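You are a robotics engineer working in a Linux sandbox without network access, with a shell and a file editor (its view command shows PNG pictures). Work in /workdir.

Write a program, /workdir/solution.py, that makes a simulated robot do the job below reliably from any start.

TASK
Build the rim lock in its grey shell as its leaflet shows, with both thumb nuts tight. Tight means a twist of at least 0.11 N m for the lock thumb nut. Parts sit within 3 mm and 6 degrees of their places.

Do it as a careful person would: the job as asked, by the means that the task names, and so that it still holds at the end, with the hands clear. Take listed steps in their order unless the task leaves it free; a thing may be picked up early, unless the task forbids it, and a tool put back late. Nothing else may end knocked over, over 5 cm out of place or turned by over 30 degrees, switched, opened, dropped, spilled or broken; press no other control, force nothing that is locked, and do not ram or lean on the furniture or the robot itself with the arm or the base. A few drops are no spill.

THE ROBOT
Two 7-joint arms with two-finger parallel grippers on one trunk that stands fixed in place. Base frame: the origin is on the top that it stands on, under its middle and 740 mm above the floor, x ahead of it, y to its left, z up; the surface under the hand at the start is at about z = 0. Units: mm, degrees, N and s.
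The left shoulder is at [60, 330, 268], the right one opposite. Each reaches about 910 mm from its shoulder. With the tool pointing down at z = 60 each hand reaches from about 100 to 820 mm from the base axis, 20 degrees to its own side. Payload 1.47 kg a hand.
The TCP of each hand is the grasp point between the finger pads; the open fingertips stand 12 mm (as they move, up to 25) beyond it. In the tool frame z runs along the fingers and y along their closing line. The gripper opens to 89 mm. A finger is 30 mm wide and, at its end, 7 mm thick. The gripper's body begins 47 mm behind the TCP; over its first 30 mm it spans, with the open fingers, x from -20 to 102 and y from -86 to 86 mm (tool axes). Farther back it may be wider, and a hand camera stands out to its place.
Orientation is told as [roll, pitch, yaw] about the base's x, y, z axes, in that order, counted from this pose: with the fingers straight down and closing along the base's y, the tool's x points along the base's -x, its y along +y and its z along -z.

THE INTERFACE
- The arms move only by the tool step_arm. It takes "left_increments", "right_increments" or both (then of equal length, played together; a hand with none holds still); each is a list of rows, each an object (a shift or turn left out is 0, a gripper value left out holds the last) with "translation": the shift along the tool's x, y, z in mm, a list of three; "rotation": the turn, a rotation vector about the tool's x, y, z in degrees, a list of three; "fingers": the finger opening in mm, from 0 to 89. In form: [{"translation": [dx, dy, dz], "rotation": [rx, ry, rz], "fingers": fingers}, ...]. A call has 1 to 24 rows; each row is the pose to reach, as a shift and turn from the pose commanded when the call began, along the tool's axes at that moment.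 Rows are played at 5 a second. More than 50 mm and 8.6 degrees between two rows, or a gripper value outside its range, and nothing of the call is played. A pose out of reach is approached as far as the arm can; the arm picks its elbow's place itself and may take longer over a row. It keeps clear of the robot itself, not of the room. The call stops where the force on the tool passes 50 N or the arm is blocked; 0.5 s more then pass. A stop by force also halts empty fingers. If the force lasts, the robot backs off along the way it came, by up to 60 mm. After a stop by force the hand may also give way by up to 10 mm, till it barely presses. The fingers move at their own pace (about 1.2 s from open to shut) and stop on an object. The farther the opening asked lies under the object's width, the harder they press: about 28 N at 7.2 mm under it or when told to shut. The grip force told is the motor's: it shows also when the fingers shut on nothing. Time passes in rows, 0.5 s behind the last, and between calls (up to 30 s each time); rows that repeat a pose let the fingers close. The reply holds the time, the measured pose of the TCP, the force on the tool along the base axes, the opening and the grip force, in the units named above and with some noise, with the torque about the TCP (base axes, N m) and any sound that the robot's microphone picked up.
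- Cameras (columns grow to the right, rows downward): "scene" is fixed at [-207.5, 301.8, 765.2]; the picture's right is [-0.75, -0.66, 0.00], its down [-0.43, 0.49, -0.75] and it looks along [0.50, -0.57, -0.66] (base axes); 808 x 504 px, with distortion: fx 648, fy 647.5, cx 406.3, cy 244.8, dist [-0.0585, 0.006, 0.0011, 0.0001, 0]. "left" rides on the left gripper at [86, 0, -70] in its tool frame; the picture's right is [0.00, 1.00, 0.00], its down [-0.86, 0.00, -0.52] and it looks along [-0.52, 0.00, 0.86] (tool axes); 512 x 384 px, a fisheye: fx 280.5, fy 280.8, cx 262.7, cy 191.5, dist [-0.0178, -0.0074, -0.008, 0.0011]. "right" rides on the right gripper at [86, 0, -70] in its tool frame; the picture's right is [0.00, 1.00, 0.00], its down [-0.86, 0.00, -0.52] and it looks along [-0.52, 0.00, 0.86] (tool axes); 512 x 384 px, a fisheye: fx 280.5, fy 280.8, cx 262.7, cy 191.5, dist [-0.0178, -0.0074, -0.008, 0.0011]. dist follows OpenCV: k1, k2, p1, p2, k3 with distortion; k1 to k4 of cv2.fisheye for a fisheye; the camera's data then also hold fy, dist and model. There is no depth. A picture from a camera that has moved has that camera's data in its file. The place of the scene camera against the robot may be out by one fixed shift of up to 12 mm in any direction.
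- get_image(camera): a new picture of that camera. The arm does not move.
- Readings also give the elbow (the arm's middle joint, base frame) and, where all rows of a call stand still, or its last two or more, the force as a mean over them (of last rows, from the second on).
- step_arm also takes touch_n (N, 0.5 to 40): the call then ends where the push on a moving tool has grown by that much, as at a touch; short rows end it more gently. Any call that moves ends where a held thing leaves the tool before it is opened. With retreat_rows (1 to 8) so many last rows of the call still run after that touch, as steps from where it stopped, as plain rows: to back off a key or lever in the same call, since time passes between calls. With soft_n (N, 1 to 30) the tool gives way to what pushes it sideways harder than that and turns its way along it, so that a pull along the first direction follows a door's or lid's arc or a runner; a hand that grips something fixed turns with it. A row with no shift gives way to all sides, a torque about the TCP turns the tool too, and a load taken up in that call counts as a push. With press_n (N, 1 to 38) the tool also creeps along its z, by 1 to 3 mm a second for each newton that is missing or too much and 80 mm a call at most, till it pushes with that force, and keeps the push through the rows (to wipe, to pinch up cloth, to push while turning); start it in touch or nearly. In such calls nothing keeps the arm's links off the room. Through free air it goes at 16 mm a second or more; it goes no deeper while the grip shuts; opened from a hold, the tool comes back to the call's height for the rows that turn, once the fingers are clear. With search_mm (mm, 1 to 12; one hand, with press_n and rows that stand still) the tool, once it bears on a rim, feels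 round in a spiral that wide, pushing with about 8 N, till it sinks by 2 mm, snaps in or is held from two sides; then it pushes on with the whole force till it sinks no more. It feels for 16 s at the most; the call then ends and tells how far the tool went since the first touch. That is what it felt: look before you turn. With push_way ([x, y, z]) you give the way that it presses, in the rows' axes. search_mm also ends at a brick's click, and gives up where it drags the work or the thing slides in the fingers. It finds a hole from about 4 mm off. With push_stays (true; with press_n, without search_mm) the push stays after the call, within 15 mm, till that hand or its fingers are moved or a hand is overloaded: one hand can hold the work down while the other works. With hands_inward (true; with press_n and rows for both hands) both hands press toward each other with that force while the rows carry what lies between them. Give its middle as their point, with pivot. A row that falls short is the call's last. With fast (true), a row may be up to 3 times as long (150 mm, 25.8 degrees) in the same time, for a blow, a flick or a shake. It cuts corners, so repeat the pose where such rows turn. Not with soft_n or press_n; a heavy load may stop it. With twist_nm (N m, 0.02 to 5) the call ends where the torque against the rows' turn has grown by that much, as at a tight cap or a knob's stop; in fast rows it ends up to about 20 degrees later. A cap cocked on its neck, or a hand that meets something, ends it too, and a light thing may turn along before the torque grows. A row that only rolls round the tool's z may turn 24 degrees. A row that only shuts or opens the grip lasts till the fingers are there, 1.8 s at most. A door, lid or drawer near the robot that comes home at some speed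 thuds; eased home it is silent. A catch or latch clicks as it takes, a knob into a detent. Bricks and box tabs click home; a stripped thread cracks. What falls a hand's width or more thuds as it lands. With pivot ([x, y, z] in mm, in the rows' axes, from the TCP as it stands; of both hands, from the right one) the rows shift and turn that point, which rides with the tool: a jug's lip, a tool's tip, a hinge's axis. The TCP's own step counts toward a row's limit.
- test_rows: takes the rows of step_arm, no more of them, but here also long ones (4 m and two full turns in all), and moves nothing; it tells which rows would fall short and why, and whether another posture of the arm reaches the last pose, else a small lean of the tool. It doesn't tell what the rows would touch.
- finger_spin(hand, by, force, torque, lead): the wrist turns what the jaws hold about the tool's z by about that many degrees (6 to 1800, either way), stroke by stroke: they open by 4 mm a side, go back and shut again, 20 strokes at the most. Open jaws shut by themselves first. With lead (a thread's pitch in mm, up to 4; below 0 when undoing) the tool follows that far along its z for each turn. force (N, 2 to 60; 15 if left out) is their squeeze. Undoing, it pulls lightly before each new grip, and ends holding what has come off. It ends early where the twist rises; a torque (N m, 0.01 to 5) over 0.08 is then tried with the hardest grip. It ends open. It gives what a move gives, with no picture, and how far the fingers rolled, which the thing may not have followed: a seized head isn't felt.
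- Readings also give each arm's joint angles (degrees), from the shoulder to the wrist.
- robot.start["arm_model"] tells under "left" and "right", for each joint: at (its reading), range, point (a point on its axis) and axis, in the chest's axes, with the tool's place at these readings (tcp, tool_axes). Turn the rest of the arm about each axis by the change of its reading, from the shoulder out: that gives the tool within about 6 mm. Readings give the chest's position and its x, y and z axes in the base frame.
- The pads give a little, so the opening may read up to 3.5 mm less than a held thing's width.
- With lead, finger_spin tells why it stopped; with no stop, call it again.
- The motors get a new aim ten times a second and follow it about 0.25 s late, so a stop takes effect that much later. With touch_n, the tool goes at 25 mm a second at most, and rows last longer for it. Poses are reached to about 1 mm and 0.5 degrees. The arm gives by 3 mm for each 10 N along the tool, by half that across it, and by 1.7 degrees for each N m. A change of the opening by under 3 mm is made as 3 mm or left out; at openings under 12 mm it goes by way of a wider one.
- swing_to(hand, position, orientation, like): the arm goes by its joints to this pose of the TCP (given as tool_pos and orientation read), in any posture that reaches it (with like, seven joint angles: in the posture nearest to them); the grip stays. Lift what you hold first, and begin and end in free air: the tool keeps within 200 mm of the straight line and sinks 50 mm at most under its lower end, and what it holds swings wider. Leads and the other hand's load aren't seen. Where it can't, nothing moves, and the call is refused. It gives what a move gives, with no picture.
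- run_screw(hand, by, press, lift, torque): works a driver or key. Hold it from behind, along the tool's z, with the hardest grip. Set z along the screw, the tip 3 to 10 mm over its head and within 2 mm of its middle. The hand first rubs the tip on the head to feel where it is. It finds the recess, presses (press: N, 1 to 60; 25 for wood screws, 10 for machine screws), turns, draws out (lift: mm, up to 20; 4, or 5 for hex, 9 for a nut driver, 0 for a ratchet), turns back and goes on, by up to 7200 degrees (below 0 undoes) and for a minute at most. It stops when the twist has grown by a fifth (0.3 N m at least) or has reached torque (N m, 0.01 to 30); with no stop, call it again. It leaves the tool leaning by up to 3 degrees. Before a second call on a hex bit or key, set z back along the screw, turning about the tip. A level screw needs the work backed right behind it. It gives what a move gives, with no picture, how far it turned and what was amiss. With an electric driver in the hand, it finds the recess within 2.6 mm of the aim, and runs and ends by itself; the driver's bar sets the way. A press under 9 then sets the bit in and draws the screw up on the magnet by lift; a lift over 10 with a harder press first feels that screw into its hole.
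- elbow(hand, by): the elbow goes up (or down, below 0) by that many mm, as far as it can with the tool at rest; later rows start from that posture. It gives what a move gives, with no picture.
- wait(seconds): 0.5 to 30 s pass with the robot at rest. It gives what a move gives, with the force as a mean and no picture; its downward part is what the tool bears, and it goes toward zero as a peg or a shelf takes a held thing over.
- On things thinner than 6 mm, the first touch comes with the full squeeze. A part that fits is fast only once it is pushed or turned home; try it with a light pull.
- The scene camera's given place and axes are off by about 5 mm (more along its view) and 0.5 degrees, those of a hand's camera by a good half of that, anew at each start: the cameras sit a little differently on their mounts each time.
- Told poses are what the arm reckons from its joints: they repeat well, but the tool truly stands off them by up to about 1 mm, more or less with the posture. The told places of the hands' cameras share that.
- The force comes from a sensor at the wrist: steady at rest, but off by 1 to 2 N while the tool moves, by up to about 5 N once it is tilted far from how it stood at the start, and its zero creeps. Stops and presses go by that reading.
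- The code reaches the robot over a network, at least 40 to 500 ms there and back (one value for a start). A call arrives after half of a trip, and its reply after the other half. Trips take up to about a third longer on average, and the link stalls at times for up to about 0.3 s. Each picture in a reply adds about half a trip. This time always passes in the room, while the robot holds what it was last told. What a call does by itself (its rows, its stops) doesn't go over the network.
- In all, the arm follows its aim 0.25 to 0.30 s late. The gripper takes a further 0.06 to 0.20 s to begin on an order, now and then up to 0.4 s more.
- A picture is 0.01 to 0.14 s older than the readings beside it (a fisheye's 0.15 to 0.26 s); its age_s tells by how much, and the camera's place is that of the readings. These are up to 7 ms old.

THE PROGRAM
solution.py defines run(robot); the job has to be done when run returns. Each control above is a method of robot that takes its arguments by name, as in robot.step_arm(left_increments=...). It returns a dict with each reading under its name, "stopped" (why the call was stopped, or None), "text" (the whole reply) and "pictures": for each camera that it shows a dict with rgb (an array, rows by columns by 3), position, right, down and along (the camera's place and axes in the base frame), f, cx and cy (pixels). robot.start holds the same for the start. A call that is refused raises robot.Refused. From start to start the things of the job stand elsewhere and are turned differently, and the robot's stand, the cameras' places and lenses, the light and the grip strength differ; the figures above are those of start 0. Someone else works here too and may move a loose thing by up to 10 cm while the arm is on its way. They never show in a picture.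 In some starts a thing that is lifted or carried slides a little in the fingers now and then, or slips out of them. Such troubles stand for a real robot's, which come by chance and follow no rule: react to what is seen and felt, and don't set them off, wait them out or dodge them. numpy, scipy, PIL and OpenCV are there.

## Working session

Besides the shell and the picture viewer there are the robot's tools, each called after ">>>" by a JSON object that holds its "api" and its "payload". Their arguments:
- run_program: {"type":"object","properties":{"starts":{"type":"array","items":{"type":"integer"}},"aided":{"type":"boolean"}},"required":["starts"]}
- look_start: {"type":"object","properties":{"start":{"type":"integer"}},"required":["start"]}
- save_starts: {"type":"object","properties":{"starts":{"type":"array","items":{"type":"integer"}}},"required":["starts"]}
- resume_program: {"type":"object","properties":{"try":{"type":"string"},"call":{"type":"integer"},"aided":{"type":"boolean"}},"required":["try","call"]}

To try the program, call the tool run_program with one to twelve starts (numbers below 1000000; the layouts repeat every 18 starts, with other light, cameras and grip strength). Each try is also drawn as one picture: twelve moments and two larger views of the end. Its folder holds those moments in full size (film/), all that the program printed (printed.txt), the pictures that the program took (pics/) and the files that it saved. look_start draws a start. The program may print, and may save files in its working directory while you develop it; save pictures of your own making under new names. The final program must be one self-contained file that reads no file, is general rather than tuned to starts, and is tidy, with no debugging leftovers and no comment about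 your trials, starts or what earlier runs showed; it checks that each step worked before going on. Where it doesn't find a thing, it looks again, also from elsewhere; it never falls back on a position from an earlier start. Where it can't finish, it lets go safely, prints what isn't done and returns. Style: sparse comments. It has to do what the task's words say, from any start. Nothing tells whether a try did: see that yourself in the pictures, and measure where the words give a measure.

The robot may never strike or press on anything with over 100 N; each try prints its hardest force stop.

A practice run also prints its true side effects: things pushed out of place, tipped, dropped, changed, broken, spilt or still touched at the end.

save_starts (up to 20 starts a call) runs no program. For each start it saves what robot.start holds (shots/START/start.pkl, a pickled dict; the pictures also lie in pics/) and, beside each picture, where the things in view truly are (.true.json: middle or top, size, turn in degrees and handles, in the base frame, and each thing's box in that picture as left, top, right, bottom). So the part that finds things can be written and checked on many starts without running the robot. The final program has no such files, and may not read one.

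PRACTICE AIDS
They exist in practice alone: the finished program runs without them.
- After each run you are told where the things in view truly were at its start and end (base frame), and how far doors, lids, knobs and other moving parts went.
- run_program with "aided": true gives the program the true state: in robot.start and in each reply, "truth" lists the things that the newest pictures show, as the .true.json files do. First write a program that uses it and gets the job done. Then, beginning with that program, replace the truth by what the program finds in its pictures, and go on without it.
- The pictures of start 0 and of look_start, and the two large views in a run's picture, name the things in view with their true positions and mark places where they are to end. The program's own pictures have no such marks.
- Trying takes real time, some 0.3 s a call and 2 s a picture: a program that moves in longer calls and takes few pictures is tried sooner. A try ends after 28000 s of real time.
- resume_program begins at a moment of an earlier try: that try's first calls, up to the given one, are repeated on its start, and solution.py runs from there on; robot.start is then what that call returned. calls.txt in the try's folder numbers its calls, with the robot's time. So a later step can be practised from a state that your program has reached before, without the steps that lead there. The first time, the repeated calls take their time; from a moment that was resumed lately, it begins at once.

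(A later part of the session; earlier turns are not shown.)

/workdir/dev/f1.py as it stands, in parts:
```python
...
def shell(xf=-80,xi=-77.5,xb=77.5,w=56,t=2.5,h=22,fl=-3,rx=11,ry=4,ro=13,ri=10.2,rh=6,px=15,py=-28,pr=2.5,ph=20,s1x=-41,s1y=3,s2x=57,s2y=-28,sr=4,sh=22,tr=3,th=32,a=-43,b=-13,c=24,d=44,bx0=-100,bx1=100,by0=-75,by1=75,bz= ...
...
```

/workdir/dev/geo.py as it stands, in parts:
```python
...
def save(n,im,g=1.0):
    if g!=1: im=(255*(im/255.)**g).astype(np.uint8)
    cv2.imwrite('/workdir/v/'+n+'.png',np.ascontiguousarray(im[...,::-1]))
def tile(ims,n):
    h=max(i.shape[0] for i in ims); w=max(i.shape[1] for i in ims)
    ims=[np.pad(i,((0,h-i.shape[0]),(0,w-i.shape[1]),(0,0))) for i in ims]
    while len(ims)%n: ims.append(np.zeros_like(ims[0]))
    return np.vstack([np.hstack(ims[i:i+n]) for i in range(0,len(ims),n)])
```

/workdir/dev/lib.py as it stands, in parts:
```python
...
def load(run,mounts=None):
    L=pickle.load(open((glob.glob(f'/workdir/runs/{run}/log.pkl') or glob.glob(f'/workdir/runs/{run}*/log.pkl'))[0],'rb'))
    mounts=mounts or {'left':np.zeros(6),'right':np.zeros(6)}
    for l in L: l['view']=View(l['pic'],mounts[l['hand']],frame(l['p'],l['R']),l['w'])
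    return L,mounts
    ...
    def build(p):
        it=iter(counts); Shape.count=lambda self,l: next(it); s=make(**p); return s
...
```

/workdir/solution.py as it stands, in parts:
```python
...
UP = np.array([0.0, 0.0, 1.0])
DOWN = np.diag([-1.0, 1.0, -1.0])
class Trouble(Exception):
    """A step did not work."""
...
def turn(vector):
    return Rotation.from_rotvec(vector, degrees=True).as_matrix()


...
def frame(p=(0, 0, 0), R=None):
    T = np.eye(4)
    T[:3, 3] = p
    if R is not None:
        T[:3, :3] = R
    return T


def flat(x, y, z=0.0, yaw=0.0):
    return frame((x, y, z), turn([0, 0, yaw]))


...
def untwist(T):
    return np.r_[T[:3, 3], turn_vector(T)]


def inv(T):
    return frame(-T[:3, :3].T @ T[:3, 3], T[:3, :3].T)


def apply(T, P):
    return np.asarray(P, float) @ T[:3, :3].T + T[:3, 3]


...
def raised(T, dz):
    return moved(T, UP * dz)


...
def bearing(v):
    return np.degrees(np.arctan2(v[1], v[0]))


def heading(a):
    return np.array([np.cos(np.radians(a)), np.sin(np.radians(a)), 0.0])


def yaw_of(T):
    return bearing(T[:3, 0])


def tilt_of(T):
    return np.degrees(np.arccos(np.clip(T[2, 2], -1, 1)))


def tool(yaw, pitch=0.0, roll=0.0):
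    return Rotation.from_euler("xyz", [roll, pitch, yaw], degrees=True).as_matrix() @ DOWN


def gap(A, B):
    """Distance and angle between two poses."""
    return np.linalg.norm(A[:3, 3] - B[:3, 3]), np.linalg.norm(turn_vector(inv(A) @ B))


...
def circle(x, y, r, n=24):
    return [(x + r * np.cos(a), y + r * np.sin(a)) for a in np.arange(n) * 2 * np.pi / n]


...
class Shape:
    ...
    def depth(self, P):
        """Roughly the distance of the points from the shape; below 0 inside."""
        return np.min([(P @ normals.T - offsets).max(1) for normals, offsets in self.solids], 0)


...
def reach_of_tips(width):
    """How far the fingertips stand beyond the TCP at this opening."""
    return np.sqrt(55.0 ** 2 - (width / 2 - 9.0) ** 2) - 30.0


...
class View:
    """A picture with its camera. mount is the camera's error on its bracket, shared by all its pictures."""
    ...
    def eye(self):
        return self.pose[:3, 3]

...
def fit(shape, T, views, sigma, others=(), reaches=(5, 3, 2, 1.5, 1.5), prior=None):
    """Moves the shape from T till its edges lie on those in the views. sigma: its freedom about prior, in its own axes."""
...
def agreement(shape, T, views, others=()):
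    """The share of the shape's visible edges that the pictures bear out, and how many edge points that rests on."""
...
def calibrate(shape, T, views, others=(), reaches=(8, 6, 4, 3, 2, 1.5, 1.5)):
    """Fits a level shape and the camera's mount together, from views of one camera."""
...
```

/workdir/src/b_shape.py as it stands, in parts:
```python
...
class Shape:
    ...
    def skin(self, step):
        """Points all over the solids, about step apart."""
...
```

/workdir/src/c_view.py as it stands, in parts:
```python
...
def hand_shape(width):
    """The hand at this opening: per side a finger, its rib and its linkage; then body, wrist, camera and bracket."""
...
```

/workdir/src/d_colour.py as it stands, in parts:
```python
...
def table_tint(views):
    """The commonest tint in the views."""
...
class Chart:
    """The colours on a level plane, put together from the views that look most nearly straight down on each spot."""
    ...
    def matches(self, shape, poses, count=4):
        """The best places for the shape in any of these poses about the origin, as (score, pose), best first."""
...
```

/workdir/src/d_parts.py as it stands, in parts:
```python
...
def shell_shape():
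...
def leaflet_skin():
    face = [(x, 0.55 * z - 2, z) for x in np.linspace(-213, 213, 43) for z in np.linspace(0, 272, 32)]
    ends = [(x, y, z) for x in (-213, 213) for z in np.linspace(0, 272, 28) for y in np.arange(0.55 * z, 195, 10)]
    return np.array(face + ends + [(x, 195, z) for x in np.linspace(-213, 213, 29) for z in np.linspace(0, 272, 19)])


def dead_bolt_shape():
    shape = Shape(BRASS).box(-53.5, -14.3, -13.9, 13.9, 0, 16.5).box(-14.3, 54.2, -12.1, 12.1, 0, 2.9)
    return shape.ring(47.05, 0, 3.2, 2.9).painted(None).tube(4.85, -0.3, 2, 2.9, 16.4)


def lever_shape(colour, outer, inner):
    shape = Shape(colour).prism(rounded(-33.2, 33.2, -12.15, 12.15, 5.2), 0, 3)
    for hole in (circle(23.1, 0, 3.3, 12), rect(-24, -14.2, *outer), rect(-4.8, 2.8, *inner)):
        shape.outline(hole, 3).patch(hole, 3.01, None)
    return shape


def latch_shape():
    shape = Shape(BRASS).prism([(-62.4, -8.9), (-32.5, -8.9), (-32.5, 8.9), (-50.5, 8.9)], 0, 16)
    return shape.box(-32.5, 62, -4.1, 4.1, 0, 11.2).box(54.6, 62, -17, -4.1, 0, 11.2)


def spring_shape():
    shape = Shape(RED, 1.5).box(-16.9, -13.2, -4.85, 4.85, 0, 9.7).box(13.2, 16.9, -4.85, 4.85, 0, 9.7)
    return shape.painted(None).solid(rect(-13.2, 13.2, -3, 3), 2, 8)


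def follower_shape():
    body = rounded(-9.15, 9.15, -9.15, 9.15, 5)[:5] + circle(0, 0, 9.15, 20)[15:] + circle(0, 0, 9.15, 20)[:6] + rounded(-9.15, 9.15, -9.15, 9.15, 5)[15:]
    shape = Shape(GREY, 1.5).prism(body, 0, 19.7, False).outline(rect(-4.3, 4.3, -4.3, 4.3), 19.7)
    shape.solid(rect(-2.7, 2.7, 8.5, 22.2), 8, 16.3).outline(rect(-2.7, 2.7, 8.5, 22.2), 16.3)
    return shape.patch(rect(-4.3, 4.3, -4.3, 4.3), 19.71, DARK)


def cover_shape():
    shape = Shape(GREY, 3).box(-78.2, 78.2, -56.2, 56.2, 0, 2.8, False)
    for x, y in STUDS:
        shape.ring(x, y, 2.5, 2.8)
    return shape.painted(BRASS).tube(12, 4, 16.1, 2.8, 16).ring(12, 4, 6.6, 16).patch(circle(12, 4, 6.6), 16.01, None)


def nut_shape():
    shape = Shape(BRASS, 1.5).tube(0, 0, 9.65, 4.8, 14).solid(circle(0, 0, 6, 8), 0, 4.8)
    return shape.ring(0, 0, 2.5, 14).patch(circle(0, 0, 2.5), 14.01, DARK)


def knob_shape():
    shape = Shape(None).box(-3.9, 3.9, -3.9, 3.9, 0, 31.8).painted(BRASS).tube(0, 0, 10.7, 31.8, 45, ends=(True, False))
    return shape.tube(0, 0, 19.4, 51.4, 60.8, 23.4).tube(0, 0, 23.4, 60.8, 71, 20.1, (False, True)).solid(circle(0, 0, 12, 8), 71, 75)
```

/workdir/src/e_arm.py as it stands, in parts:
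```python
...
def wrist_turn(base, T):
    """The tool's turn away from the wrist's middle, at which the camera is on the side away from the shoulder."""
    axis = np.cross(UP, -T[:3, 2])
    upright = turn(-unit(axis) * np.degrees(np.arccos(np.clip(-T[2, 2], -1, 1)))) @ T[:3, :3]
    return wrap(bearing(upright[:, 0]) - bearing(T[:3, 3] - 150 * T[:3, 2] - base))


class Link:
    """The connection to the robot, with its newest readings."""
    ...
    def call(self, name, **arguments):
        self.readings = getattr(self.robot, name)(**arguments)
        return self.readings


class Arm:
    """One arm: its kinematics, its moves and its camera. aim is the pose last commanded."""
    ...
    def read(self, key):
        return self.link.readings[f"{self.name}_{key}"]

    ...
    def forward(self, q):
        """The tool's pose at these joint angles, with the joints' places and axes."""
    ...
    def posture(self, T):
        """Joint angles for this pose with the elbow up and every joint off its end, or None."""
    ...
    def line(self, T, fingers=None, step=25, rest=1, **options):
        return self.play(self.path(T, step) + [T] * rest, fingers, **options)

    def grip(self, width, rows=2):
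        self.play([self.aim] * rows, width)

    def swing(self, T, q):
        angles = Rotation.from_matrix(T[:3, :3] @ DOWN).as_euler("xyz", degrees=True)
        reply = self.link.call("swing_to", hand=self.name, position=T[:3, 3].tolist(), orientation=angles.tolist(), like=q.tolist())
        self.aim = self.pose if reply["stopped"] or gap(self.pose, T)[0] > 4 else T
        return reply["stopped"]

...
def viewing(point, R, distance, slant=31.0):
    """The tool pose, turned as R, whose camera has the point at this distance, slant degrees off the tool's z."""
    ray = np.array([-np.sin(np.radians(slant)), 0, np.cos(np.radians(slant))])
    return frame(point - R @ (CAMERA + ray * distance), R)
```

View /workdir/v/a.png

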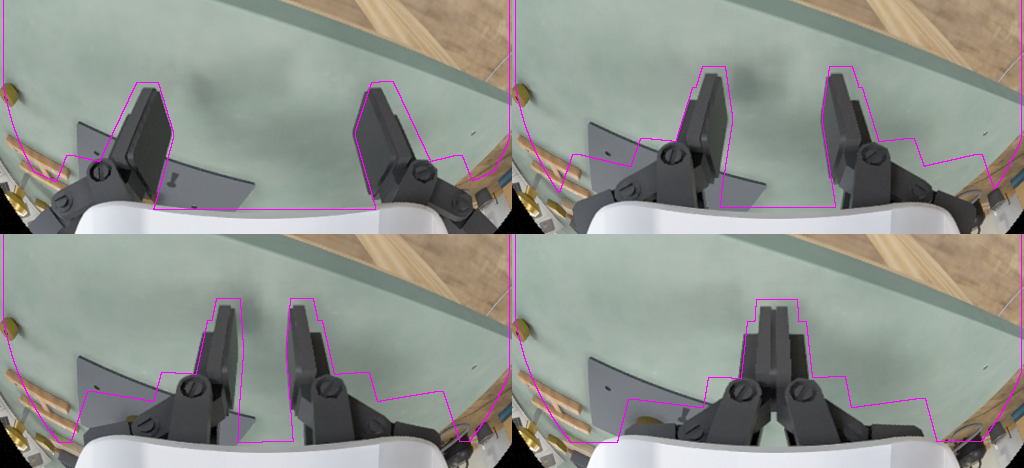

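```bash
cd /workdir; grep -m2 "stopped in row" runs/008_start2/printed.txt | cut -c100-600; tail -25 runs/008_start2/printed.txt | cut -c1-250; python - <<'E'
import pickle
print(pickle.load(open('dev/mounts.pkl','rb')))
E
```

```text
t hand): the force on the tool changed by as much as was asked; the commanded pose now lies on the row's line, as far along as the tool got 43.0
t hand): the force on the tool changed by as much as was asked; the commanded pose now lies on the row's line, as far along as the tool got 50.1
right_tool_pos: [199.2, -720.1, 24.1]
right_orientation: [0.0, 0.1, 109.8]
right_ft_force: [-0.2, 0.0, 0.5]
right_mean force: [-0.09, 0.08, 0.63]
right_ft_torque: [0.01, -0.02, 0.0]
right_gripper_width: 0.0
right_gripper_force: 22.1
right_joint angles: [-65.7, 12.7, -4.4, 140.8, 2.1, 26.5, -1.7]
right_elbow: [103.9, -436.9, 542.0]
chest position: [0.0, 0.0, 268.0]
chest axes: [[1.0, 0.0, 0.0], [0.0, 1.0, 0.0], [0.0, 0.0, 1.0]]
None 3.3 2.2 None [300. -60. 200.] [-0.4 -0.2 -0.1  0.1 -0.1 -0.1] [-1.96 -0.07  1.8  -0.03  0.9   0.1  -0.75]
None 1.2 1.1 None [300. -60. 120.] [ 0.4  0.5  0.3 -0.  -0.2 -0. ] [-2.66  0.05  2.5  -0.1   1.    0.15 -0.95]
None 0.9 0.6 None [300. -60. 120.] [ 0.4  0.5  0.2  0.1 -0.2  0. ] [-2.66 -0.05  2.5  -0.    1.    0.05 -0.95]
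None 3.3 1.9 None [300. 110. 200.] [ 0.05  0.    0.09 -0.1   0.2   0.17] [-1.58 -0.04  1.7  -0.1   0.91  0.55 -0.7 ]
grip 1.6 1.2 None [300.    17.28 148.1 ] [0.07 0.1  0.2  0.26 0.2  0.08] [-1.43  0.1   1.2  -0.19 -0.37  0.64  0.22]
None 1.9 1.0 None [300. 110. 200.] [-0.16  0.   -0.48 -0.05 -0.1   0.26] [-1.58 -0.14  1.3  -0.    1.11  0.65 -1.1 ]
None 1.8 1.0 None [300. -60. 120.] [ 0.07  0.07  0.4   0.1  -0.1   0.  ] [-2.96 -0.05  3.    0.09  1.   -0.15 -0.75]
None 1.1 0.9 None [300. 110. 200.] [-0.37  0.   -0.25  0.05 -0.1   0.26] [-1.58 -0.04  1.4  -0.1   1.11  0.65 -1.1 ]
grip 1.6 1.0 None [300.    17.28 148.1 ] [ 0.38  0.3   0.73 -0.04  0.1   0.08] [-1.23  0.2   1.3  -0.19  0.23  0.24 -0.18]
None 1.9 1.0 None [300. 110. 200.] [ 0.32 -0.1   0.16 -0.05 -0.2   0.09] [-1.58 -0.04  1.4  -0.    1.31  0.55 -1.2 ]
None 3.5 2.1 None [300. -60. 120.] [-0.3  0.4  0.6  0.1 -0.1 -0.1] [ 2.83  0.14 -2.9  -0.1  -0.8   0.15  0.44]
None 1.0 0.9 None [300. 110. 200.] [ 0.06  0.2   0.31  0.05 -0.1   0.09] [-1.58  0.06  1.4  -0.1   1.31  0.55 -1.2 ]
refused it found no way there; nothing moved
None 1.1 0.5 None [300. 110. 200.] [ 0.06  0.1   0.31  0.05 -0.1   0.09] [-1.58  0.06  1.4  -0.1   1.31  0.55 -1.2 ]
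{'004': {'left': array([0., 0., 0., 0., 0., 0.]), 'right': array([-1.12543161,  1.58296792,  1.27015153, -0.40701626, -0.25772822,
       -0.32527578])}, '008': {'left': array([0., 0., 0., 0., 0., 0.]), 'right': array([ 0.61041499, -0.70220357, -8.99598322, -0.33168605, -0.01906849,
       -0.12500728])}, '007': {'left': array([0., 0., 0., 0., 0., 0.]), 'right': array([ 0.61041499, -0.70220357, -8.99598322, -0.33168605, -0.01906849,
       -0.12500728])}}
```

```bash
cd /workdir
cat > src/d_table.py <<'E'
class Grip:
    """A way to hold a part: where, across which direction and how wide. The fingertips land at floor and hold at tip."""

    def __init__(self, x, across, width, floor, tip, spare, turns=(0, 180), y=0.0):
        self.x, self.y, self.across, self.width = x, y, across, width
        self.floor, self.tip, self.spare, self.turns = floor, tip, spare, turns

    def hold(self, extra, lean):
        """The tool's pose in the part's frame. A leaning finger takes the part near its lowest corner."""
        R = tool(self.across - 90 + extra, lean)
        edge = np.array([15.0 * np.sign(-R[2, 0]), 0, 0]) if lean else np.zeros(3)
        corner = np.array([self.x, self.y, self.tip]) + R @ edge * (1, 1, 0) * (1 - min(abs(lean) / 45, 0.6))
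        return frame(corner - R @ (edge + (0, 0, reach_of_tips(self.width))), R)


class Part:
    """A part of the kit with its seat in the shell, and where it is thought to be."""

    def __init__(self, name, shape, seat, grips, period=360, lies_at=0.0):
        self.name, self.shape, self.seat, self.grips = name, shape, seat, grips
        self.period, self.lies_at = period, lies_at
        self.skin = shape.skin(3.0)
        self.pose, self.seated = None, False

    @property
    def thing(self):
        return self.shape, self.pose

    @property
    def middle(self):
        return apply(self.pose, (self.skin.min(0) + self.skin.max(0)) / 2)

    def seats(self):
        """The poses in the shell's frame that all look the same."""
        return [self.seat @ flat(0, 0, 0, a) for a in range(0, 360, max(self.period, 15))]


def kit():
    """The parts in the leaflet's order."""
    around = tuple(range(0, 360, 15))
    parts = [Part("dead bolt", dead_bolt_shape(), flat(-31.05, -28), [Grip(-33.9, 0, 39.2, 2.9, 4.5, 3.5)])]
    for k, (name, colour, outer, inner) in enumerate((("brass", BRASS, (-2.9, 5), (-2.7, 6.9)), ("black", DARK, (-3.5, 2.7), (-5.1, 3.8)),
                                                      ("copper", COPPER, (-2.9, 3.4), (-4.3, 5.2)))):
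        seat = flat(16, -28, 3 * k + 3, (np.mean(outer) + 0.4) * 1.35) @ flat(-23.1, 0)
        parts.append(Part(f"{name} lever", lever_shape(colour, outer, inner), seat, [Grip(-4, 90, 24.3, 0, 0.5, 1.8)], lies_at=16))
    parts += [Part("latch bolt", latch_shape(), flat(-27, 33.1), [Grip(-14, 90, 8.2, 0, 2, 3)]),
              Part("latch spring", spring_shape(), flat(56, 33.1), [Grip(0, 90, 9.7, 0, 4, 3)], 180),
              Part("follower", follower_shape(), flat(12, 4), [Grip(0, 0, 18.3, 0, 13, 2.5)]),
              Part("cover", cover_shape(), flat(0, 0, 22), [Grip(12, 18, 32.2, 2.8, 4, 5, around, y=4)])]
    parts += [Part(f"{name} thumb nut", nut_shape(), flat(x, y, 24.8), [Grip(0, 0, 19.3, 0, 2.5, 4, around)], 1)
              for name, (x, y) in zip(("first", "second"), STUDS)]
    return parts + [Part("knob", knob_shape(), flat(12, 4, 6.5), [Grip(0, 0, 46.8, None, 47, 6, around)], 90)]


E
cat > src/f_bench.py <<'E'
# ---------------------------------------------------------------- the bench and the ways across it

def column(x, y, radius, top):
    return np.array([(*p, z) for p in circle(x, y, radius, 40) for z in np.arange(0, top, 10)])


def room_for(T, width, points):
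    """The hand's distance from the nearest of the points, up to 40 mm."""
    q = apply(inv(T), points)
    q = q[(np.abs(q[:, 0] - 28) < 125) & (np.abs(q[:, 1]) < 130) & (q[:, 2] < 65) & (q[:, 2] > -340)]
    return min(hand_shape(round(width)).depth(q).min(), 40.0) if len(q) else 40.0


def lowest(T, width, first=0):
    """The height of the hand's lowest corner, counting its solids from this one on."""
    return apply(T, np.vstack(hand_shape(round(width)).corners[first:]))[:, 2].min()


def backed(T, distance):
    return T @ frame((0, 0, -distance))


class Bench:
    """What is known of the things on the bench, and safe moves of the working arm among them."""

    def __init__(self, robot):
        self.link = Link(robot)
        self.arm, self.idle = Arm(self.link, "right"), Arm(self.link, "left")
        self.parts = kit()
        self.shell = Part("shell", shell_shape(), np.eye(4), [])
        self.fixed = np.vstack([column(0, 0, 45, 420), column(*self.arm.base[:2], 66, 150)])
        self.leaflets, self.views, self.tint = [], [], None
        self.held, self.inside = None, None

    def located(self, *but):
        return [part for part in (self.shell, *self.parts) if part.pose is not None and part is not self.held and part not in but]

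    def things(self, *but):
        return [part.thing for part in self.located(*but)]

    def obstacles(self, *but):
        return np.vstack([self.fixed] + [apply(T, leaflet_skin()) for T in self.leaflets] +
                         [apply(part.pose, part.skin) for part in self.located(*but)])

    def is_free(self, T, points, margin, floor=0.0):
        """Whether the hand, with what it holds, keeps this far from the points and stays above floor."""
        if lowest(T, self.arm.width) < floor or room_for(T, self.arm.width, points) < margin:
            return False
        if self.held is None:
            return True
        pose = T @ self.inside
        q = apply(inv(pose), points)
        q = q[np.linalg.norm(q, axis=1) < 150]
        return apply(pose, self.held.shape.vertices)[:, 2].min() > floor and (not len(q) or self.held.shape.depth(q).min() > margin)

    def swing_is_free(self, q0, q1, points):
        steps = int(np.abs(q1 - q0)[:6].max() / 2.5 + abs(q1[6] - q0[6]) / 15) + 2
        return all(self.is_free(self.arm.forward(q0 + (q1 - q0) * k / steps)[0], points, 9, 50) for k in range(1, steps))

    def stations(self, T):
        """T and ever higher poses above it, each with its joint angles."""
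        out = heading(bearing(T[:3, 3] - self.arm.base))
        radius = out @ (T[:3, 3] - self.arm.base)
        poses = [T] + [backed(T, (z - T[2, 3]) / -T[2, 2]) for z in (110, 150) if z > T[2, 3] + 10]
        for z in (200, 330):
            poses.append(frame(self.arm.base + out * np.clip(radius, 230, 560 - z / 2) + UP * z,
                               tool(bearing(out) + 180 + wrist_turn(self.arm.base, T))))
        return [(pose, self.arm.posture(pose)) for pose in poses]

    def travel(self, T):
        """Takes the hand to T, a pose in free air, by the lowest way that is clear."""
        arm, points = self.arm, self.obstacles()
        points = points[points[:, 2] > 25][::2]
        distance, angle = gap(arm.aim, T)
        if distance < 40 and angle < 12:
            return self.move(T)
        starts, ends = self.stations(arm.aim), self.stations(T)
        starts[0] = (arm.aim, arm.joints)
        if ends[0][1] is None:
            raise Trouble("out of reach")
        for (A, qa), (B, qb) in sorted(itertools.product(starts, ends), key=lambda pair: pair[0][0][2, 3] + pair[1][0][2, 3]):
            if qa is not None and qb is not None and self.swing_is_free(qa, qb, points):
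                for pose, q in starts[1:]:
                    if q is not None and pose[2, 3] <= A[2, 3] and (pose is A or pose[2, 3] < 160):
                        self.hop(pose, q)
                if self.hop(B, qb, swing=True):
                    for pose, q in ends[::-1]:
                        if q is not None and pose[2, 3] < min(B[2, 3], 160):
                            self.hop(pose, q)
                    if gap(arm.aim, T)[0] > 1:
                        self.move(T)
                    return
        raise Trouble("no clear way")

    def hop(self, T, q, swing=False):
        if not swing and gap(self.arm.aim, T)[1] < 3:
            self.move(T, rest=0)
            return True
        try:
            if self.arm.swing(T, q):
                raise Trouble("stopped on the way")
        except self.link.robot.Refused:
            return False
        return True

    def move(self, T, rest=1, **options):
        if self.arm.line(T, rest=rest, **options):
            raise Trouble("stopped on the way")

    def look(self):
        view = self.arm.look()
        self.views.append(view)
        return view

    def viewpoints(self, point, distance, points):
        """Reachable poses that show the point from well clear of everything, by their wrist turn and lean."""
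        out = bearing(point - self.arm.base)
        for spin, lean in itertools.product((0, 45, -45, 90, -90, 130, -130), (0, 15, -15, -30)):
            R = turn(heading(out + 90) * -lean) @ tool(out + 180 + spin)
            T = viewing(point, R, distance, 25)
            if self.arm.posture(T) is not None and self.is_free(T, points, 15, 60):
                yield spin, lean, T


E
cat > src/h_work.py <<'E'
# ---------------------------------------------------------------- picking and placing

LEANS = (0, 12, -12, 22, -22, 32, -32)


class Plan:
    """A grip on a part: the tool's pose in the part's frame, the opening to come with and, if it serves, the seat."""

    def __init__(self, grip, hold, opening, cost, seat):
        self.grip, self.hold, self.opening, self.cost, self.seat = grip, hold, opening, cost, seat


class Worker(Finder):
    """Takes parts up and sets them in."""

    def around(self, T, *but):
        points = self.obstacles(*but)
        return points[np.linalg.norm(points[:, :2] - T[:2, 3], axis=1) < 300]

    def can_work_at(self, T):
        return self.arm.posture(T) is not None and self.arm.posture(backed(T, 45)) is not None

    def seat_for(self, part, grip, hold, points):
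        """The best of the part's equal seats for this hold, with its cost, or None."""
        tools = [(self.shell.pose @ seat @ hold, seat) for seat in part.seats()]
        for T, seat in sorted(tools, key=lambda pair: abs(wrist_turn(self.arm.base, pair[0])))[:3]:
            if self.can_work_at(T) and room_for(raised(T, part.drop), grip.width + 2 * grip.spare, points) > -1:
                return seat, abs(wrist_turn(self.arm.base, T)) / 60
        return None, 0

    def plans(self, part):
        """All ways to take the part from where it lies, cheapest first."""
        near, inside, plans = self.around(part.pose, part), self.around(self.shell.pose, part), []
        for grip in part.grips:
            for lean, extra in itertools.product(LEANS, grip.turns):
                if plans and abs(lean) / 4 > min(plan.cost for plan in plans) + 3:
                    continue
                hold = grip.hold(extra, lean)
                T = part.pose @ hold
                if not self.can_work_at(T) or lowest(T, grip.width, 8) < 15:
                    continue
                low = T if grip.floor is None else raised(T, grip.floor - grip.tip + 1)
                rooms = [(min(room_for(pose, grip.width + 2 * spare, near) for pose in (low, backed(T, 20), backed(T, 45))), spare)
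                         for spare in (5, 2.5)]
                room, spare = rooms[0] if rooms[0][0] > 1.5 else rooms[1]
                seat, cost = self.seat_for(part, grip, hold, inside)
                cost += abs(lean) / 4 + abs(wrist_turn(self.arm.base, T)) / 60 + 15 * (seat is None) + max(0, 6 - room) / 2 + 20 * (room < 0.5)
                plans.append(Plan(grip, hold, grip.width + 2 * spare, cost + abs(np.sin(np.radians(extra))) * 3 * (part.period == 360), seat))
        return sorted(plans, key=lambda plan: plan.cost)

    def pick(self, part, plan, views):
        arm, grip = self.arm, plan.grip
        arm.grip(89, 1)
        self.travel(backed(part.pose @ plan.hold, 45))
        arm.settle(backed(part.pose @ plan.hold, 45))
        self.refine(part, views + [self.look()])
        note("pick", part.name, truth_error(self, part), "cost", plan.cost, "lean", tilt_of(plan.hold @ frame(R=DOWN)))  # DEBUG
        T = part.pose @ plan.hold
        arm.line(backed(T, 30), plan.opening, rest=3)
        arm.settle(backed(T, 30))
        if grip.floor is None:
            if arm.feel(T):
                raise Trouble(f"the fingers met something above the {part.name}")
        else:
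            low = raised(T, grip.floor - grip.tip)
            if not arm.feel(backed(low, 6), 4):
                arm.feel(raised(low, -5))
            miss = arm.pose[2, 3] - reach_of_tips(arm.width) + reach_of_tips(grip.width) - low[2, 3]
            note("  floor", miss)  # DEBUG
            if miss > 3:
                raise Trouble(f"the fingers met something above the {part.name}")
            part.pose, T = raised(part.pose, miss), raised(T, miss)
        arm.settle(T)
        arm.grip(max(grip.width - 8, 0), 4)
        note("  width", arm.width, arm.force)  # DEBUG
        if not -3.5 < arm.width - grip.width < 2:
            raise Trouble(f"the {part.name} is not between the fingers")
        self.held, self.inside, self.plan = part, inv(arm.pose) @ part.pose, plan
        self.move(backed(arm.aim, 45))

    def see_held(self, view, sigma):
        part, hand = self.held, self.arm.pose
        axes = hand @ frame((0, 0, reach_of_tips(self.arm.width) - 5))
        pose = fit(part.shape, hand @ self.inside, [view], sigma, axes=axes, reaches=(7, 5, 3, 2, 1.5, 1.5))
        note("  in hand", untwist(inv(axes) @ pose @ inv(hand @ self.inside) @ axes), agreement(part.shape, pose, [view]))  # DEBUG
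        self.inside = inv(hand) @ pose
        part.pose = pose

    def see_shell(self, view):
        others = [part.thing for part in self.parts if part.seated or part is self.held]
        before = self.shell.pose
        self.shell.pose = fit(self.shell.shape, before, [view], (2, 2, 0, 0, 0, 1), others, (4, 3, 2, 1.5, 1.5))
        note("  shell", untwist(inv(before) @ self.shell.pose), agreement(self.shell.shape, self.shell.pose, [view], others))  # DEBUG
        for part in self.parts:
            if part.seated:
                part.pose = self.shell.pose @ inv(before) @ part.pose

    def over(self, height):
        """The tool's pose that holds the part this high over its seat."""
        return raised(self.shell.pose @ self.plan.seat, height) @ inv(self.inside)

    def aim_in(self, part):
        arm = self.arm
        self.travel(self.over(max(part.clears + 22, 62 - part.seat[2, 3] - 20)))
        for k, height in enumerate((part.clears + 22, part.clears + 4, part.clears + 4)):
            self.move(self.over(height))
            arm.settle(self.over(height))
            view = self.look()
            self.see_held(view, (1.5, 0.5, 0.15, 0.5, 1.5, 0.7))
            self.see_shell(view)
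            if k and gap(arm.pose, self.over(height))[0] < 0.3:
                break
        arm.settle(self.over(part.clears + 4))

    def set_in(self, part):
        arm = self.arm
        self.aim_in(part)
        stop = arm.feel(self.over(-3))
        note("  down", bool(stop), untwist(inv(self.over(0)) @ arm.pose), arm.force)  # DEBUG
        self.look()  # DEBUG
        if "nut" in part.name:
            reply = self.link.call("finger_spin", hand=arm.name, by=1800, torque=0.16, lead=1.0, force=15)
            note(reply["text"][-900:])  # DEBUG
            arm.aim = arm.pose
        else:
            arm.settle(raised(arm.pose, 0.3))
            arm.grip(self.plan.grip.width + 2 * self.plan.grip.spare, 4)
        part.pose, part.seated, self.held = self.shell.pose @ self.plan.seat, True, None
        self.move(backed(arm.aim, 45))
        arm.grip(89, 3)
        view = self.look()
        part.pose = fit(part.shape, part.pose, [view], (2, 2, 0, 0, 0, 3), self.things(part))
        note("  set", untwist(inv(self.shell.pose @ self.plan.seat) @ part.pose), agreement(part.shape, part.pose, [view], self.things(part)), truth_error(self, part))  # DEBUG


E
python - <<'E'
import re
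p='/workdir/src/e_arm.py'; s=open(p).read()
s=s.replace('''    def grip(self, width, rows=2):''','''    def toward(self, T):
        """The aim that puts the tool at T, given how far it stands off its aim now."""
        return T @ inv(self.pose) @ self.aim

    def settle(self, T):
        for _ in range(3):
            distance, angle = gap(self.pose, T)
            if (distance < 0.2 and angle < 0.25) or self.line(self.toward(T), step=10, rest=1):
                break

    def feel(self, T, step=2.0, force=3.0):
        """Goes gently to T. True if it touched something on the way."""
        return bool(self.line(self.toward(T), step=step, touch_n=force))

    def grip(self, width, rows=2):''')
open(p,'w').write(s)
p='/workdir/src/d_table.py'; s=open(p).read()
s=s.replace("period=360, lies_at=0.0):","period=360, lies_at=0.0, drop=0.0):").replace("self.period, self.lies_at = period, lies_at","self.period, self.lies_at, self.drop = period, lies_at, drop\n        self.clears = (36 if seat[2, 3] > 20 else 38 if period == 90 else 22) - seat[2, 3]")
s=s.replace("[Grip(0, 90, 9.7, 0, 4, 3)], 180)","[Grip(0, 90, 9.7, 0, 4, 3)], 180, drop=4)")
open(p,'w').write(s)
E
cat > src/g_find.py <<'E'
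# ---------------------------------------------------------------- finding the parts

class Finder(Bench):
    """Looks the bench over and finds the things on it."""

    def polar(self, arm, azimuth, radius, z, lean):
        return frame(arm.base + heading(azimuth) * radius + UP * z, tool(azimuth + 180, lean))

    def make_room(self):
        for arm in (self.idle, self.arm):
            arm.line(raised(arm.aim, max(0, 370 - arm.aim[2, 3])), step=45, rest=0)
        T = self.polar(self.idle, 45, 330, 420, 0)
        self.idle.swing(T, self.idle.posture(T))

    def survey(self):
        rings = [(a, 250, 320, 12) for a in (-75, -30, 15, 60)] + [(a, 470, 320, 22) for a in (65, 35, 5, -25, -55)]
        for place in rings:
            T = self.polar(self.arm, *place)
            if self.hop(T, self.arm.posture(T), swing=True):
                self.look()
        self.tint = table_tint(self.views)

    def measure_shell(self):
        """Views the shell from all round, which also tells how the camera sits on the hand."""
        centre, points, views = self.shell.pose[:3, 3] + UP * 10, self.obstacles(), []
        out = bearing(centre - self.arm.base) + 180
        for spin, pitch, roll in ((-100, 0, 0), (-100, 25, 0), (-55, -10, 0), (0, -15, 0), (0, 15, 0), (0, 5, 20), (0, 5, -20),
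                                  (50, 10, 0), (100, -15, 0), (100, 0, 0), (100, 25, 0)):
            T = viewing(centre, tool(out + spin, pitch, roll), 185, 25)
            if self.arm.posture(T) is not None and self.is_free(T, points, 15, 85):
                self.travel(T)
                views.append(self.look())
        self.shell.pose = calibrate(self.shell.shape, self.shell.pose, views)
        note("calibrated", len(views), self.arm.mount, self.shell.pose[:3, 3], yaw_of(self.shell.pose), agreement(self.shell.shape, self.shell.pose, views))  # DEBUG

    def inspect(self, part):
        """Views the part closely from two sides."""
        options = list(self.viewpoints(part.middle, 170, self.obstacles()))
        if not options:
            raise Trouble(f"there is no place from which to see the {part.name}")
        first = min(options, key=lambda o: abs(o[0] - 70) + 3 * abs(o[1]))
        second = min(options, key=lambda o: abs(o[0] + 70) + 3 * abs(o[1]) + 500 * (o is first))
        views = []
        for _, _, T in sorted((first, second), key=lambda o: gap(self.arm.aim, o[2])[1]):
            self.travel(T)
            views.append(self.look())
        return views

    def refine(self, part, views):
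        tilt = 3 if part.name == "cover" else 0
        part.pose = fit(part.shape, part.pose, views, (3, 3, 0.5 + tilt, tilt, tilt, 5 * (part.period > 1)), self.things(part), (7, 5, 3, 2, 1.5, 1.5))
        note("  refined", part.name, part.pose[:3, 3], yaw_of(part.pose), tilt_of(part.pose), agreement(part.shape, part.pose, views, self.things(part)))  # DEBUG


E
cat > dev/hooks.py <<'E'
import pickle, time
LOG=[]; TAG=['']; TRUTH={}
np.set_printoptions(precision=2,suppress=True,linewidth=200)
def note(*a): print(*[(round(float(x),2) if isinstance(x,(float,np.floating)) else tuple(round(float(y),2) for y in x) if isinstance(x,tuple) else x) for x in a],flush=True)
def _logged(self,tag=None):
    r=self.link.robot.get_image(camera=self.name); pic=r['pictures'][self.name]; T=self.pose
    LOG.append(dict(tag=tag or TAG[0],hand=self.name,pic=pic,p=T[:3,3],R=T[:3,:3],w=self.width,q=self.joints,truth=r.get('truth'),mount=self.mount.copy()))
    return View(pic,self.mount,T,self.width)
Arm.look=_logged
def dump(): pickle.dump(LOG,open('log.pkl','wb'))
TRUE_NAME={'dead bolt':'dead bolt','brass lever':'brass lock lever','black lever':'black lock lever','copper lever':'copper lock lever','latch bolt':'latch bolt','follower':'lock follower','latch spring':'latch spring','cover':'lock cover','knob':'door knob','first thumb nut':'lock thumb nut','second thumb nut':'lock thumb nut'}
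def true_things(l):
    tr=l['truth'] or []
    return tr['things'] if isinstance(tr,dict) else tr
def truth_error(b,part):
    c=[t for t in true_things(LOG[-1]) if t['name']==TRUE_NAME[part.name]]
    if not c: return ''
    t=min(c,key=lambda t:np.linalg.norm(t['centre']-part.middle))
    return f"[#{len(LOG)-1} true {t['centre']} yaw {t['yaw']} tilt {t['tilt']} | est {part.middle.round(1)} {yaw_of(part.pose):.1f}]"
E
cat > dev/y1.py <<'E'
def from_truth(b):
    seen={}
    for l in LOG:
        for t in true_things(l): seen[t['name'],tuple(t['centre'])]=t
    left=list(seen.values())
    for t in left:
        if t['name']=='rim lock leaflet': b.leaflets.append(flat(*t['centre'][:2],0,t['yaw'])@flat(0,-94))
    for p in b.parts:
        t=next((t for t in left if t['name']==TRUE_NAME[p.name]),None)
        if t is None: continue
        left.remove(t); mid=(p.skin.min(0)+p.skin.max(0))/2; best=[]
        for a in (0,180):
            T=flat(*t['centre'],t['yaw']+a)@frame(-mid); 
            if p.name!='cover': T[2,3]=t['foot_top_z'][0]
            best.append((agreement(p.shape,fit(p.shape,T,b.views,(2,2,0,0,0,2)),b.views)[0]+(0.03 if a==0 else 0),a,T))
        _,a,p.pose=max(best,key=lambda x:x[0]); note(p.name,a,[round(x[0],2) for x in best])
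def run(robot):
    b=Worker(robot)
    try:
        b.make_room(); b.survey()
        b.shell.pose=raised(Chart(b.views,b.tint,(-60,-860),(800,400),20,4).matches(b.shell.shape,[flat(0,0,0,a) for a in range(0,360,6)],1)[0][1],20)
        b.shell.pose=fit(b.shell.shape,b.shell.pose,b.views,(9,9,0,0,0,5))
        from_truth(b)
        b.measure_shell()
        for part in b.parts:
            TAG[0]=part.name; note('==',part.name,b.link.readings['time_s'])
            try:
                views=b.inspect(part); b.refine(part,views)
                plans=b.plans(part); note([(round(p.cost,1),p.seat is not None) for p in plans[:5]])
                b.pick(part,plans[0],views)
                if plans[0].seat is None: break
                b.set_in(part)
            except Trouble as e:
                note('TROUBLE',e); b.arm.line(backed(b.arm.aim,50))
                if b.held: break
    finally: dump()
E
cat > build.sh <<'E'
#!/bin/bash
# ./build.sh [dev files...]  -> dev build;  ./build.sh final -> tidy build
cd /workdir
if [ "$1" = final ]; then cat src/*.py | grep -v '# DEBUG$' > solution.py; else cat src/*.py dev/hooks.py "$@" > solution.py; fi
python -m pyflakes solution.py 2>/dev/null | head; python -c "compile(open('solution.py').read(),'s','exec')"; wc -l solution.py
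E
chmod +x build.sh; ./build.sh dev/y1.py
```

```text
1191 solution.py
```

>>> {"api": "run_program", "payload": {"starts": [0], "aided": true}}

```text
start 0: the program ran to its end; ended at 103 s after 79 calls; force stops 0; side effects: rl lever1 is still touched; picture: runs/012_start0/film.png
truly, at the start (base frame, mm): dead bolt middle [433.0, -25.0, 9.0], turned 108.0 degrees; brass lock lever middle [311.0, -31.0, 18.0], turned -94.0 degrees; black lock lever middle [267.0, -28.0, 18.0], turned -93.0 degrees; copper lock lever middle [215.0, -30.0, 18.0], turned -90.0 degrees; latch bolt middle [383.0, 102.0, 9.0], turned -177.0 degrees; lock follower middle [146.0, -34.0, 10.0], turned 1.0 degrees; latch spring middle [240.0, -199.0, 5.0], turned -176.0 degrees; lock cover middle [264.0, -562.0, 15.0], turned 2.0 degrees; door knob middle [178.0, -286.0, 38.0], turned -8.0 degrees; lock thumb nut middle [235.0, -358.0, 7.0], turned -152.0 degrees; lock thumb nut middle [242.0, -303.0, 7.0], turned -34.0 degrees; rim lock leaflet middle [616.0, -192.0, 133.0], turned -90.0 degrees; brass cover plate middle [390.0, 315.0, 20.0], turned -90.0 degrees
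truly, at the end (base frame, mm): dead bolt middle [434.0, -25.0, 9.0], turned 108.0 degrees; brass lock lever middle [311.0, -31.0, 63.0], turned -93.0 degrees; black lock lever middle [267.0, -28.0, 18.0], turned -93.0 degrees; copper lock lever middle [215.0, -30.0, 18.0], turned -90.0 degrees; latch bolt middle [383.0, 102.0, 9.0], turned -177.0 degrees; lock follower middle [146.0, -34.0, 10.0], turned 1.0 degrees; latch spring middle [240.0, -199.0, 5.0], turned -176.0 degrees; lock cover middle [264.0, -562.0, 15.0], turned 2.0 degrees; door knob middle [178.0, -286.0, 38.0], turned -8.0 degrees; lock thumb nut middle [235.0, -358.0, 7.0], turned -152.0 degrees; lock thumb nut middle [242.0, -303.0, 7.0], turned -34.0 degrees; yellow dimmer knob middle [225.0, 286.0, 17.0], turned -90.0 degrees; rim lock leaflet middle [616.0, -192.0, 133.0], turned -90.0 degrees; brass cover plate middle [390.0, 315.0, 20.0], turned -90.0 degrees; blue dimmer knob middle [225.0, 338.0, 17.0], turned -90.0 degrees; black dimmer knob middle [225.0, 390.0, 17.0], turned -90.0 degrees
dead bolt 0 [np.float64(0.55), np.float64(0.37)]
brass lever 0 [np.float64(0.58), np.float64(0.51)]
black lever 0 [np.float64(0.58), np.float64(0.52)]
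copper lever 0 [np.float64(0.55), np.float64(0.47)]
latch bolt 0 [np.float64(0.47), np.float64(0.37)]
latch spring 0 [np.float64(0.56), np.float64(0.53)]
follower 0 [np.float64(0.52), np.float64(0.41)]
cover 0 [np.float64(0.41), np.float64(0.23)]
first thumb nut 0 [np.float64(0.61), np.float64(0.58)]
second thumb nut 0 [np.float64(0.63), np.float64(0.6)]
knob 0 [np.float64(0.42), np.float64(0.38)]
calibrated 11 [-0.87  1.7   1.51 -0.39 -0.33 -0.09] [ 350.03 -248.81   19.92] -89.99 (0.76, 8899.0)
== dead bolt 51.2
  refined dead bolt [433.3  -24.46   0.51] 107.64 0.0 (0.71, 575.0)
[(np.float64(2.8), True), (np.float64(6.1), True), (np.float64(18.3), False), (np.float64(29.4), True), (np.float64(50.8), False)]
  refined dead bolt [433.31 -24.35   0.3 ] 107.65 0.0 (0.73, 837.0)
pick dead bolt [#22 true [433.0, -25.0, 9.0] yaw 108.0 tilt 0 | est [433.2 -24.    8.6] 107.7] cost 2.81 lean 0.0
  floor 5.91
TROUBLE the fingers met something above the dead bolt
== brass lever 76.5
  refined brass lever [310.84 -29.98  16.21] -93.61 0.0 (0.76, 352.0)
[(np.float64(16.2), False), (np.float64(18.1), False), (np.float64(19.0), False), (np.float64(19.1), False), (np.float64(20.8), False)]
  refined brass lever [310.88 -29.99  16.28] -93.65 0.0 (0.79, 501.0)
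pick brass lever [#25 true [311.0, -31.0, 18.0] yaw -94.0 tilt 0 | est [310.9 -30.   17.8] -93.7] cost 16.25 lean 0.0
  floor -0.09
  width 23.9 [ 0.13 -0.12 -0.02]
```

```bash
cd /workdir
cat >> dev/lib.py <<'E'
def note(*a): print(*a)
class FakeRobot:
    class Refused(Exception): pass
    def __init__(s,n): s.start=pickle.load(open(f'/workdir/shots/{n%18}/start.pkl','rb'))
E
cd dev; python - <<'E'
from lib import *
b=Worker(FakeRobot(0)); b.shell.pose=flat(350,-248.8,19.9,-90)
for p in b.parts:
    g=p.grips[0]; pts=apply(b.shell.pose,b.shell.skin)
    T=raised(b.shell.pose@p.seat@g.hold(0,0),p.drop); q=apply(inv(T),pts); d=hand_shape(round(g.width+2*g.spare)).depth(q)
    print(p.name,d.min(),b.shell.skin[d.argmin()])
L,m=load('012_start0'); m['right'][:]=L[-1]['mount']
save('a',tile([L[22]['view'].rgb[100:],L[25]['view'].rgb[100:]],2),0.7)
E
```

```text
dead bolt 5.280535333784577 [-46.5 -45.5   0. ]
brass lever -1.0129640485033633 [-16.15 -53.1   11.  ]
black lever 0.10000000000002274 [ -4.38 -53.1   13.75]
copper lever -0.39536903438454374 [-16.15 -53.1   16.5 ]
latch bolt 1.8176680926059277 [-55.5  17.5   0. ]
latch spring 0.05229999118833106 [69.45 41.6   7.8 ]
follower 6.699999999999989 [-12.3  25.7   7.8]
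cover 13.653026810197105 [-36.38   5.15  19.25]
first thumb nut 9.199999999999989 [-44.4    3.    19.25]
second thumb nut 5.480558987433554 [ 78.   -47.16  22.  ]
knob 22.54469538890738 [-37.3   3.   33. ]
```

View /workdir/v/a.png

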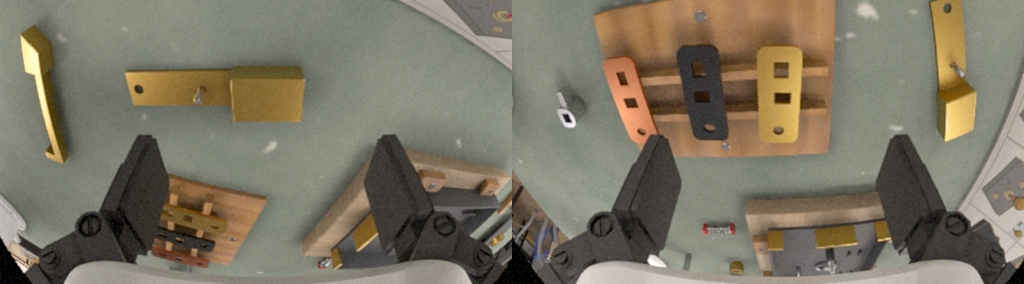

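```bash
cd /workdir; sed -n '44,56p' runs/012_start0/calls.txt | cut -c1-120
cat > dev/y2.py <<'E'
def run(robot):
    b=Worker(robot); A=b.arm; S=flat(350.03,-248.81,19.92,-89.99)
    w=24
    def at(x,y,tip,yaw=0): return S@frame((x,y,tip+reach_of_tips(w)),tool(yaw))
    T=at(-20,-20,80); 
    if A.posture(T) is None: T=at(-20,-20,80,180)
    yaw=0 if A.posture(at(-20,-20,80)) is not None else 180
    A.swing(T,A.posture(T)); A.grip(w,6)
    for d in (6,7,8,9,10,11,12,13,14,15,17,20):
        y=-53.1+d+w/2
        A.line(at(-20,y,26,yaw)); A.settle(at(-20,y,26,yaw))
        s=A.feel(at(-20,y,-2,yaw)); p=apply(inv(S),A.pose[:3,3]); print(d,s,p-(0,0,reach_of_tips(w)),'gap',round(p[1]-w/2+53.1,2),A.force)
        A.line(raised(A.aim,26-p[2]+reach_of_tips(w)))
    for d in (4,7,10,13,14,15,16,17):
        x=75.1-d
        A.line(at(x,5,36,yaw)); A.settle(at(x,5,36,yaw))
        s=A.feel(at(x,5,-2,yaw)); p=apply(inv(S),A.pose[:3,3]); print('x',d,s,p-(0,0,reach_of_tips(w)),A.force)
        A.line(raised(A.aim,36-p[2]+reach_of_tips(w)))
    A.line(raised(A.aim,40))
E
./build.sh dev/y2.py
```

```text
44 51.3 s get_image
45 54.8 s swing_to
46 54.9 s get_image
47 60.1 s swing_to
48 60.2 s get_image
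49 61.3 s step_arm
50 63.6 s swing_to
51 64.7 s step_arm
52 65.7 s step_arm
53 66.7 s step_arm
54 66.8 s get_image
55 68.4 s step_arm
56 69.5 s step_arm
1174 solution.py
```

>>> {"api": "resume_program", "payload": {"try": "012_start0", "call": 43}}

```text
start 0: the program ran to its end; ended at 220 s after 121 calls; force stops 0; side effects: none; picture: runs/013_start0/film.png
truly, at the start (base frame, mm): dead bolt middle [433.0, -25.0, 9.0], turned 108.0 degrees; brass lock lever middle [311.0, -31.0, 18.0], turned -94.0 degrees; black lock lever middle [267.0, -28.0, 18.0], turned -93.0 degrees; copper lock lever middle [215.0, -30.0, 18.0], turned -90.0 degrees; latch bolt middle [383.0, 102.0, 9.0], turned -177.0 degrees; lock follower middle [146.0, -34.0, 10.0], turned 1.0 degrees; latch spring middle [240.0, -199.0, 5.0], turned -176.0 degrees; lock cover middle [264.0, -562.0, 15.0], turned 2.0 degrees; door knob middle [178.0, -286.0, 38.0], turned -8.0 degrees; lock thumb nut middle [235.0, -358.0, 7.0], turned -152.0 degrees; lock thumb nut middle [242.0, -303.0, 7.0], turned -34.0 degrees; rim lock leaflet middle [616.0, -192.0, 133.0], turned -90.0 degrees; brass cover plate middle [390.0, 315.0, 20.0], turned -90.0 degrees
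truly, at the end (base frame, mm): dead bolt middle [433.0, -25.0, 9.0], turned 108.0 degrees; brass lock lever middle [311.0, -31.0, 18.0], turned -94.0 degrees; black lock lever middle [267.0, -28.0, 18.0], turned -93.0 degrees; copper lock lever middle [215.0, -30.0, 18.0], turned -90.0 degrees; latch bolt middle [383.0, 102.0, 9.0], turned -177.0 degrees; lock follower middle [146.0, -34.0, 10.0], turned 1.0 degrees; latch spring middle [240.0, -199.0, 5.0], turned -176.0 degrees; lock cover middle [264.0, -562.0, 15.0], turned 2.0 degrees; door knob middle [178.0, -286.0, 38.0], turned -8.0 degrees; lock thumb nut middle [235.0, -358.0, 7.0], turned -152.0 degrees; lock thumb nut middle [242.0, -303.0, 7.0], turned -34.0 degrees; rim lock leaflet middle [616.0, -192.0, 133.0], turned -90.0 degrees; black dimmer knob middle [225.0, 390.0, 17.0], turned -90.0 degrees
6 True [-20.32 -34.43  15.26] gap 6.67 [1.8 0.9 0.3]
7 True [-20.22 -33.73  15.36] gap 7.37 [1.1 0.2 0.1]
8 True [-20.42 -32.53  14.56] gap 8.57 [-0.1  0.1  0. ]
9 True [-19.82 -31.83  14.46] gap 9.27 [-0.1 -0.2  0.6]
10 True [-20.42 -31.03  14.46] gap 10.07 [0.  0.  0.7]
11 True [-20.52 -29.83  14.56] gap 11.27 [ 0.  -0.3  0.1]
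12 True [-20.11 -28.63  14.36] gap 12.47 [ 0.2 -0.4  0.3]
13 True [-19.71 -28.03  14.66] gap 13.07 [-0.2 -0.1  0.4]
14 True [-20.11 -27.33  14.56] gap 13.77 [-0.2 -0.2  0.2]
15 True [-20.01 -26.03   2.36] gap 15.07 [0.3 0.1 0.6]
17 True [-20.01 -24.53   2.26] gap 16.57 [ 0.4 -0.2  0. ]
20 True [-20.21 -20.93   2.16] gap 20.17 [ 0.4 -0.2  0. ]
x 4 True [71.69  5.06 22.46] [ 0.3 -0.3 -0.2]
x 7 True [67.89  5.86 22.26] [ 0.4 -0.1  0.3]
x 10 True [65.09  5.66 22.26] [0.4 0.  0.3]
x 13 True [62.09  5.36 22.36] [ 0.3 -0.3  0.1]
x 14 True [60.99  4.86  2.36] [ 0.2 -0.3  0.3]
x 15 True [59.99  5.46  7.36] [-0.2 -0.1 -0.6]
x 16 True [58.39  4.76  2.36] [ 0.  -0.1  0.3]
x 17 True [58.89  4.76  2.36] [0.3 0.1 0.3]
```

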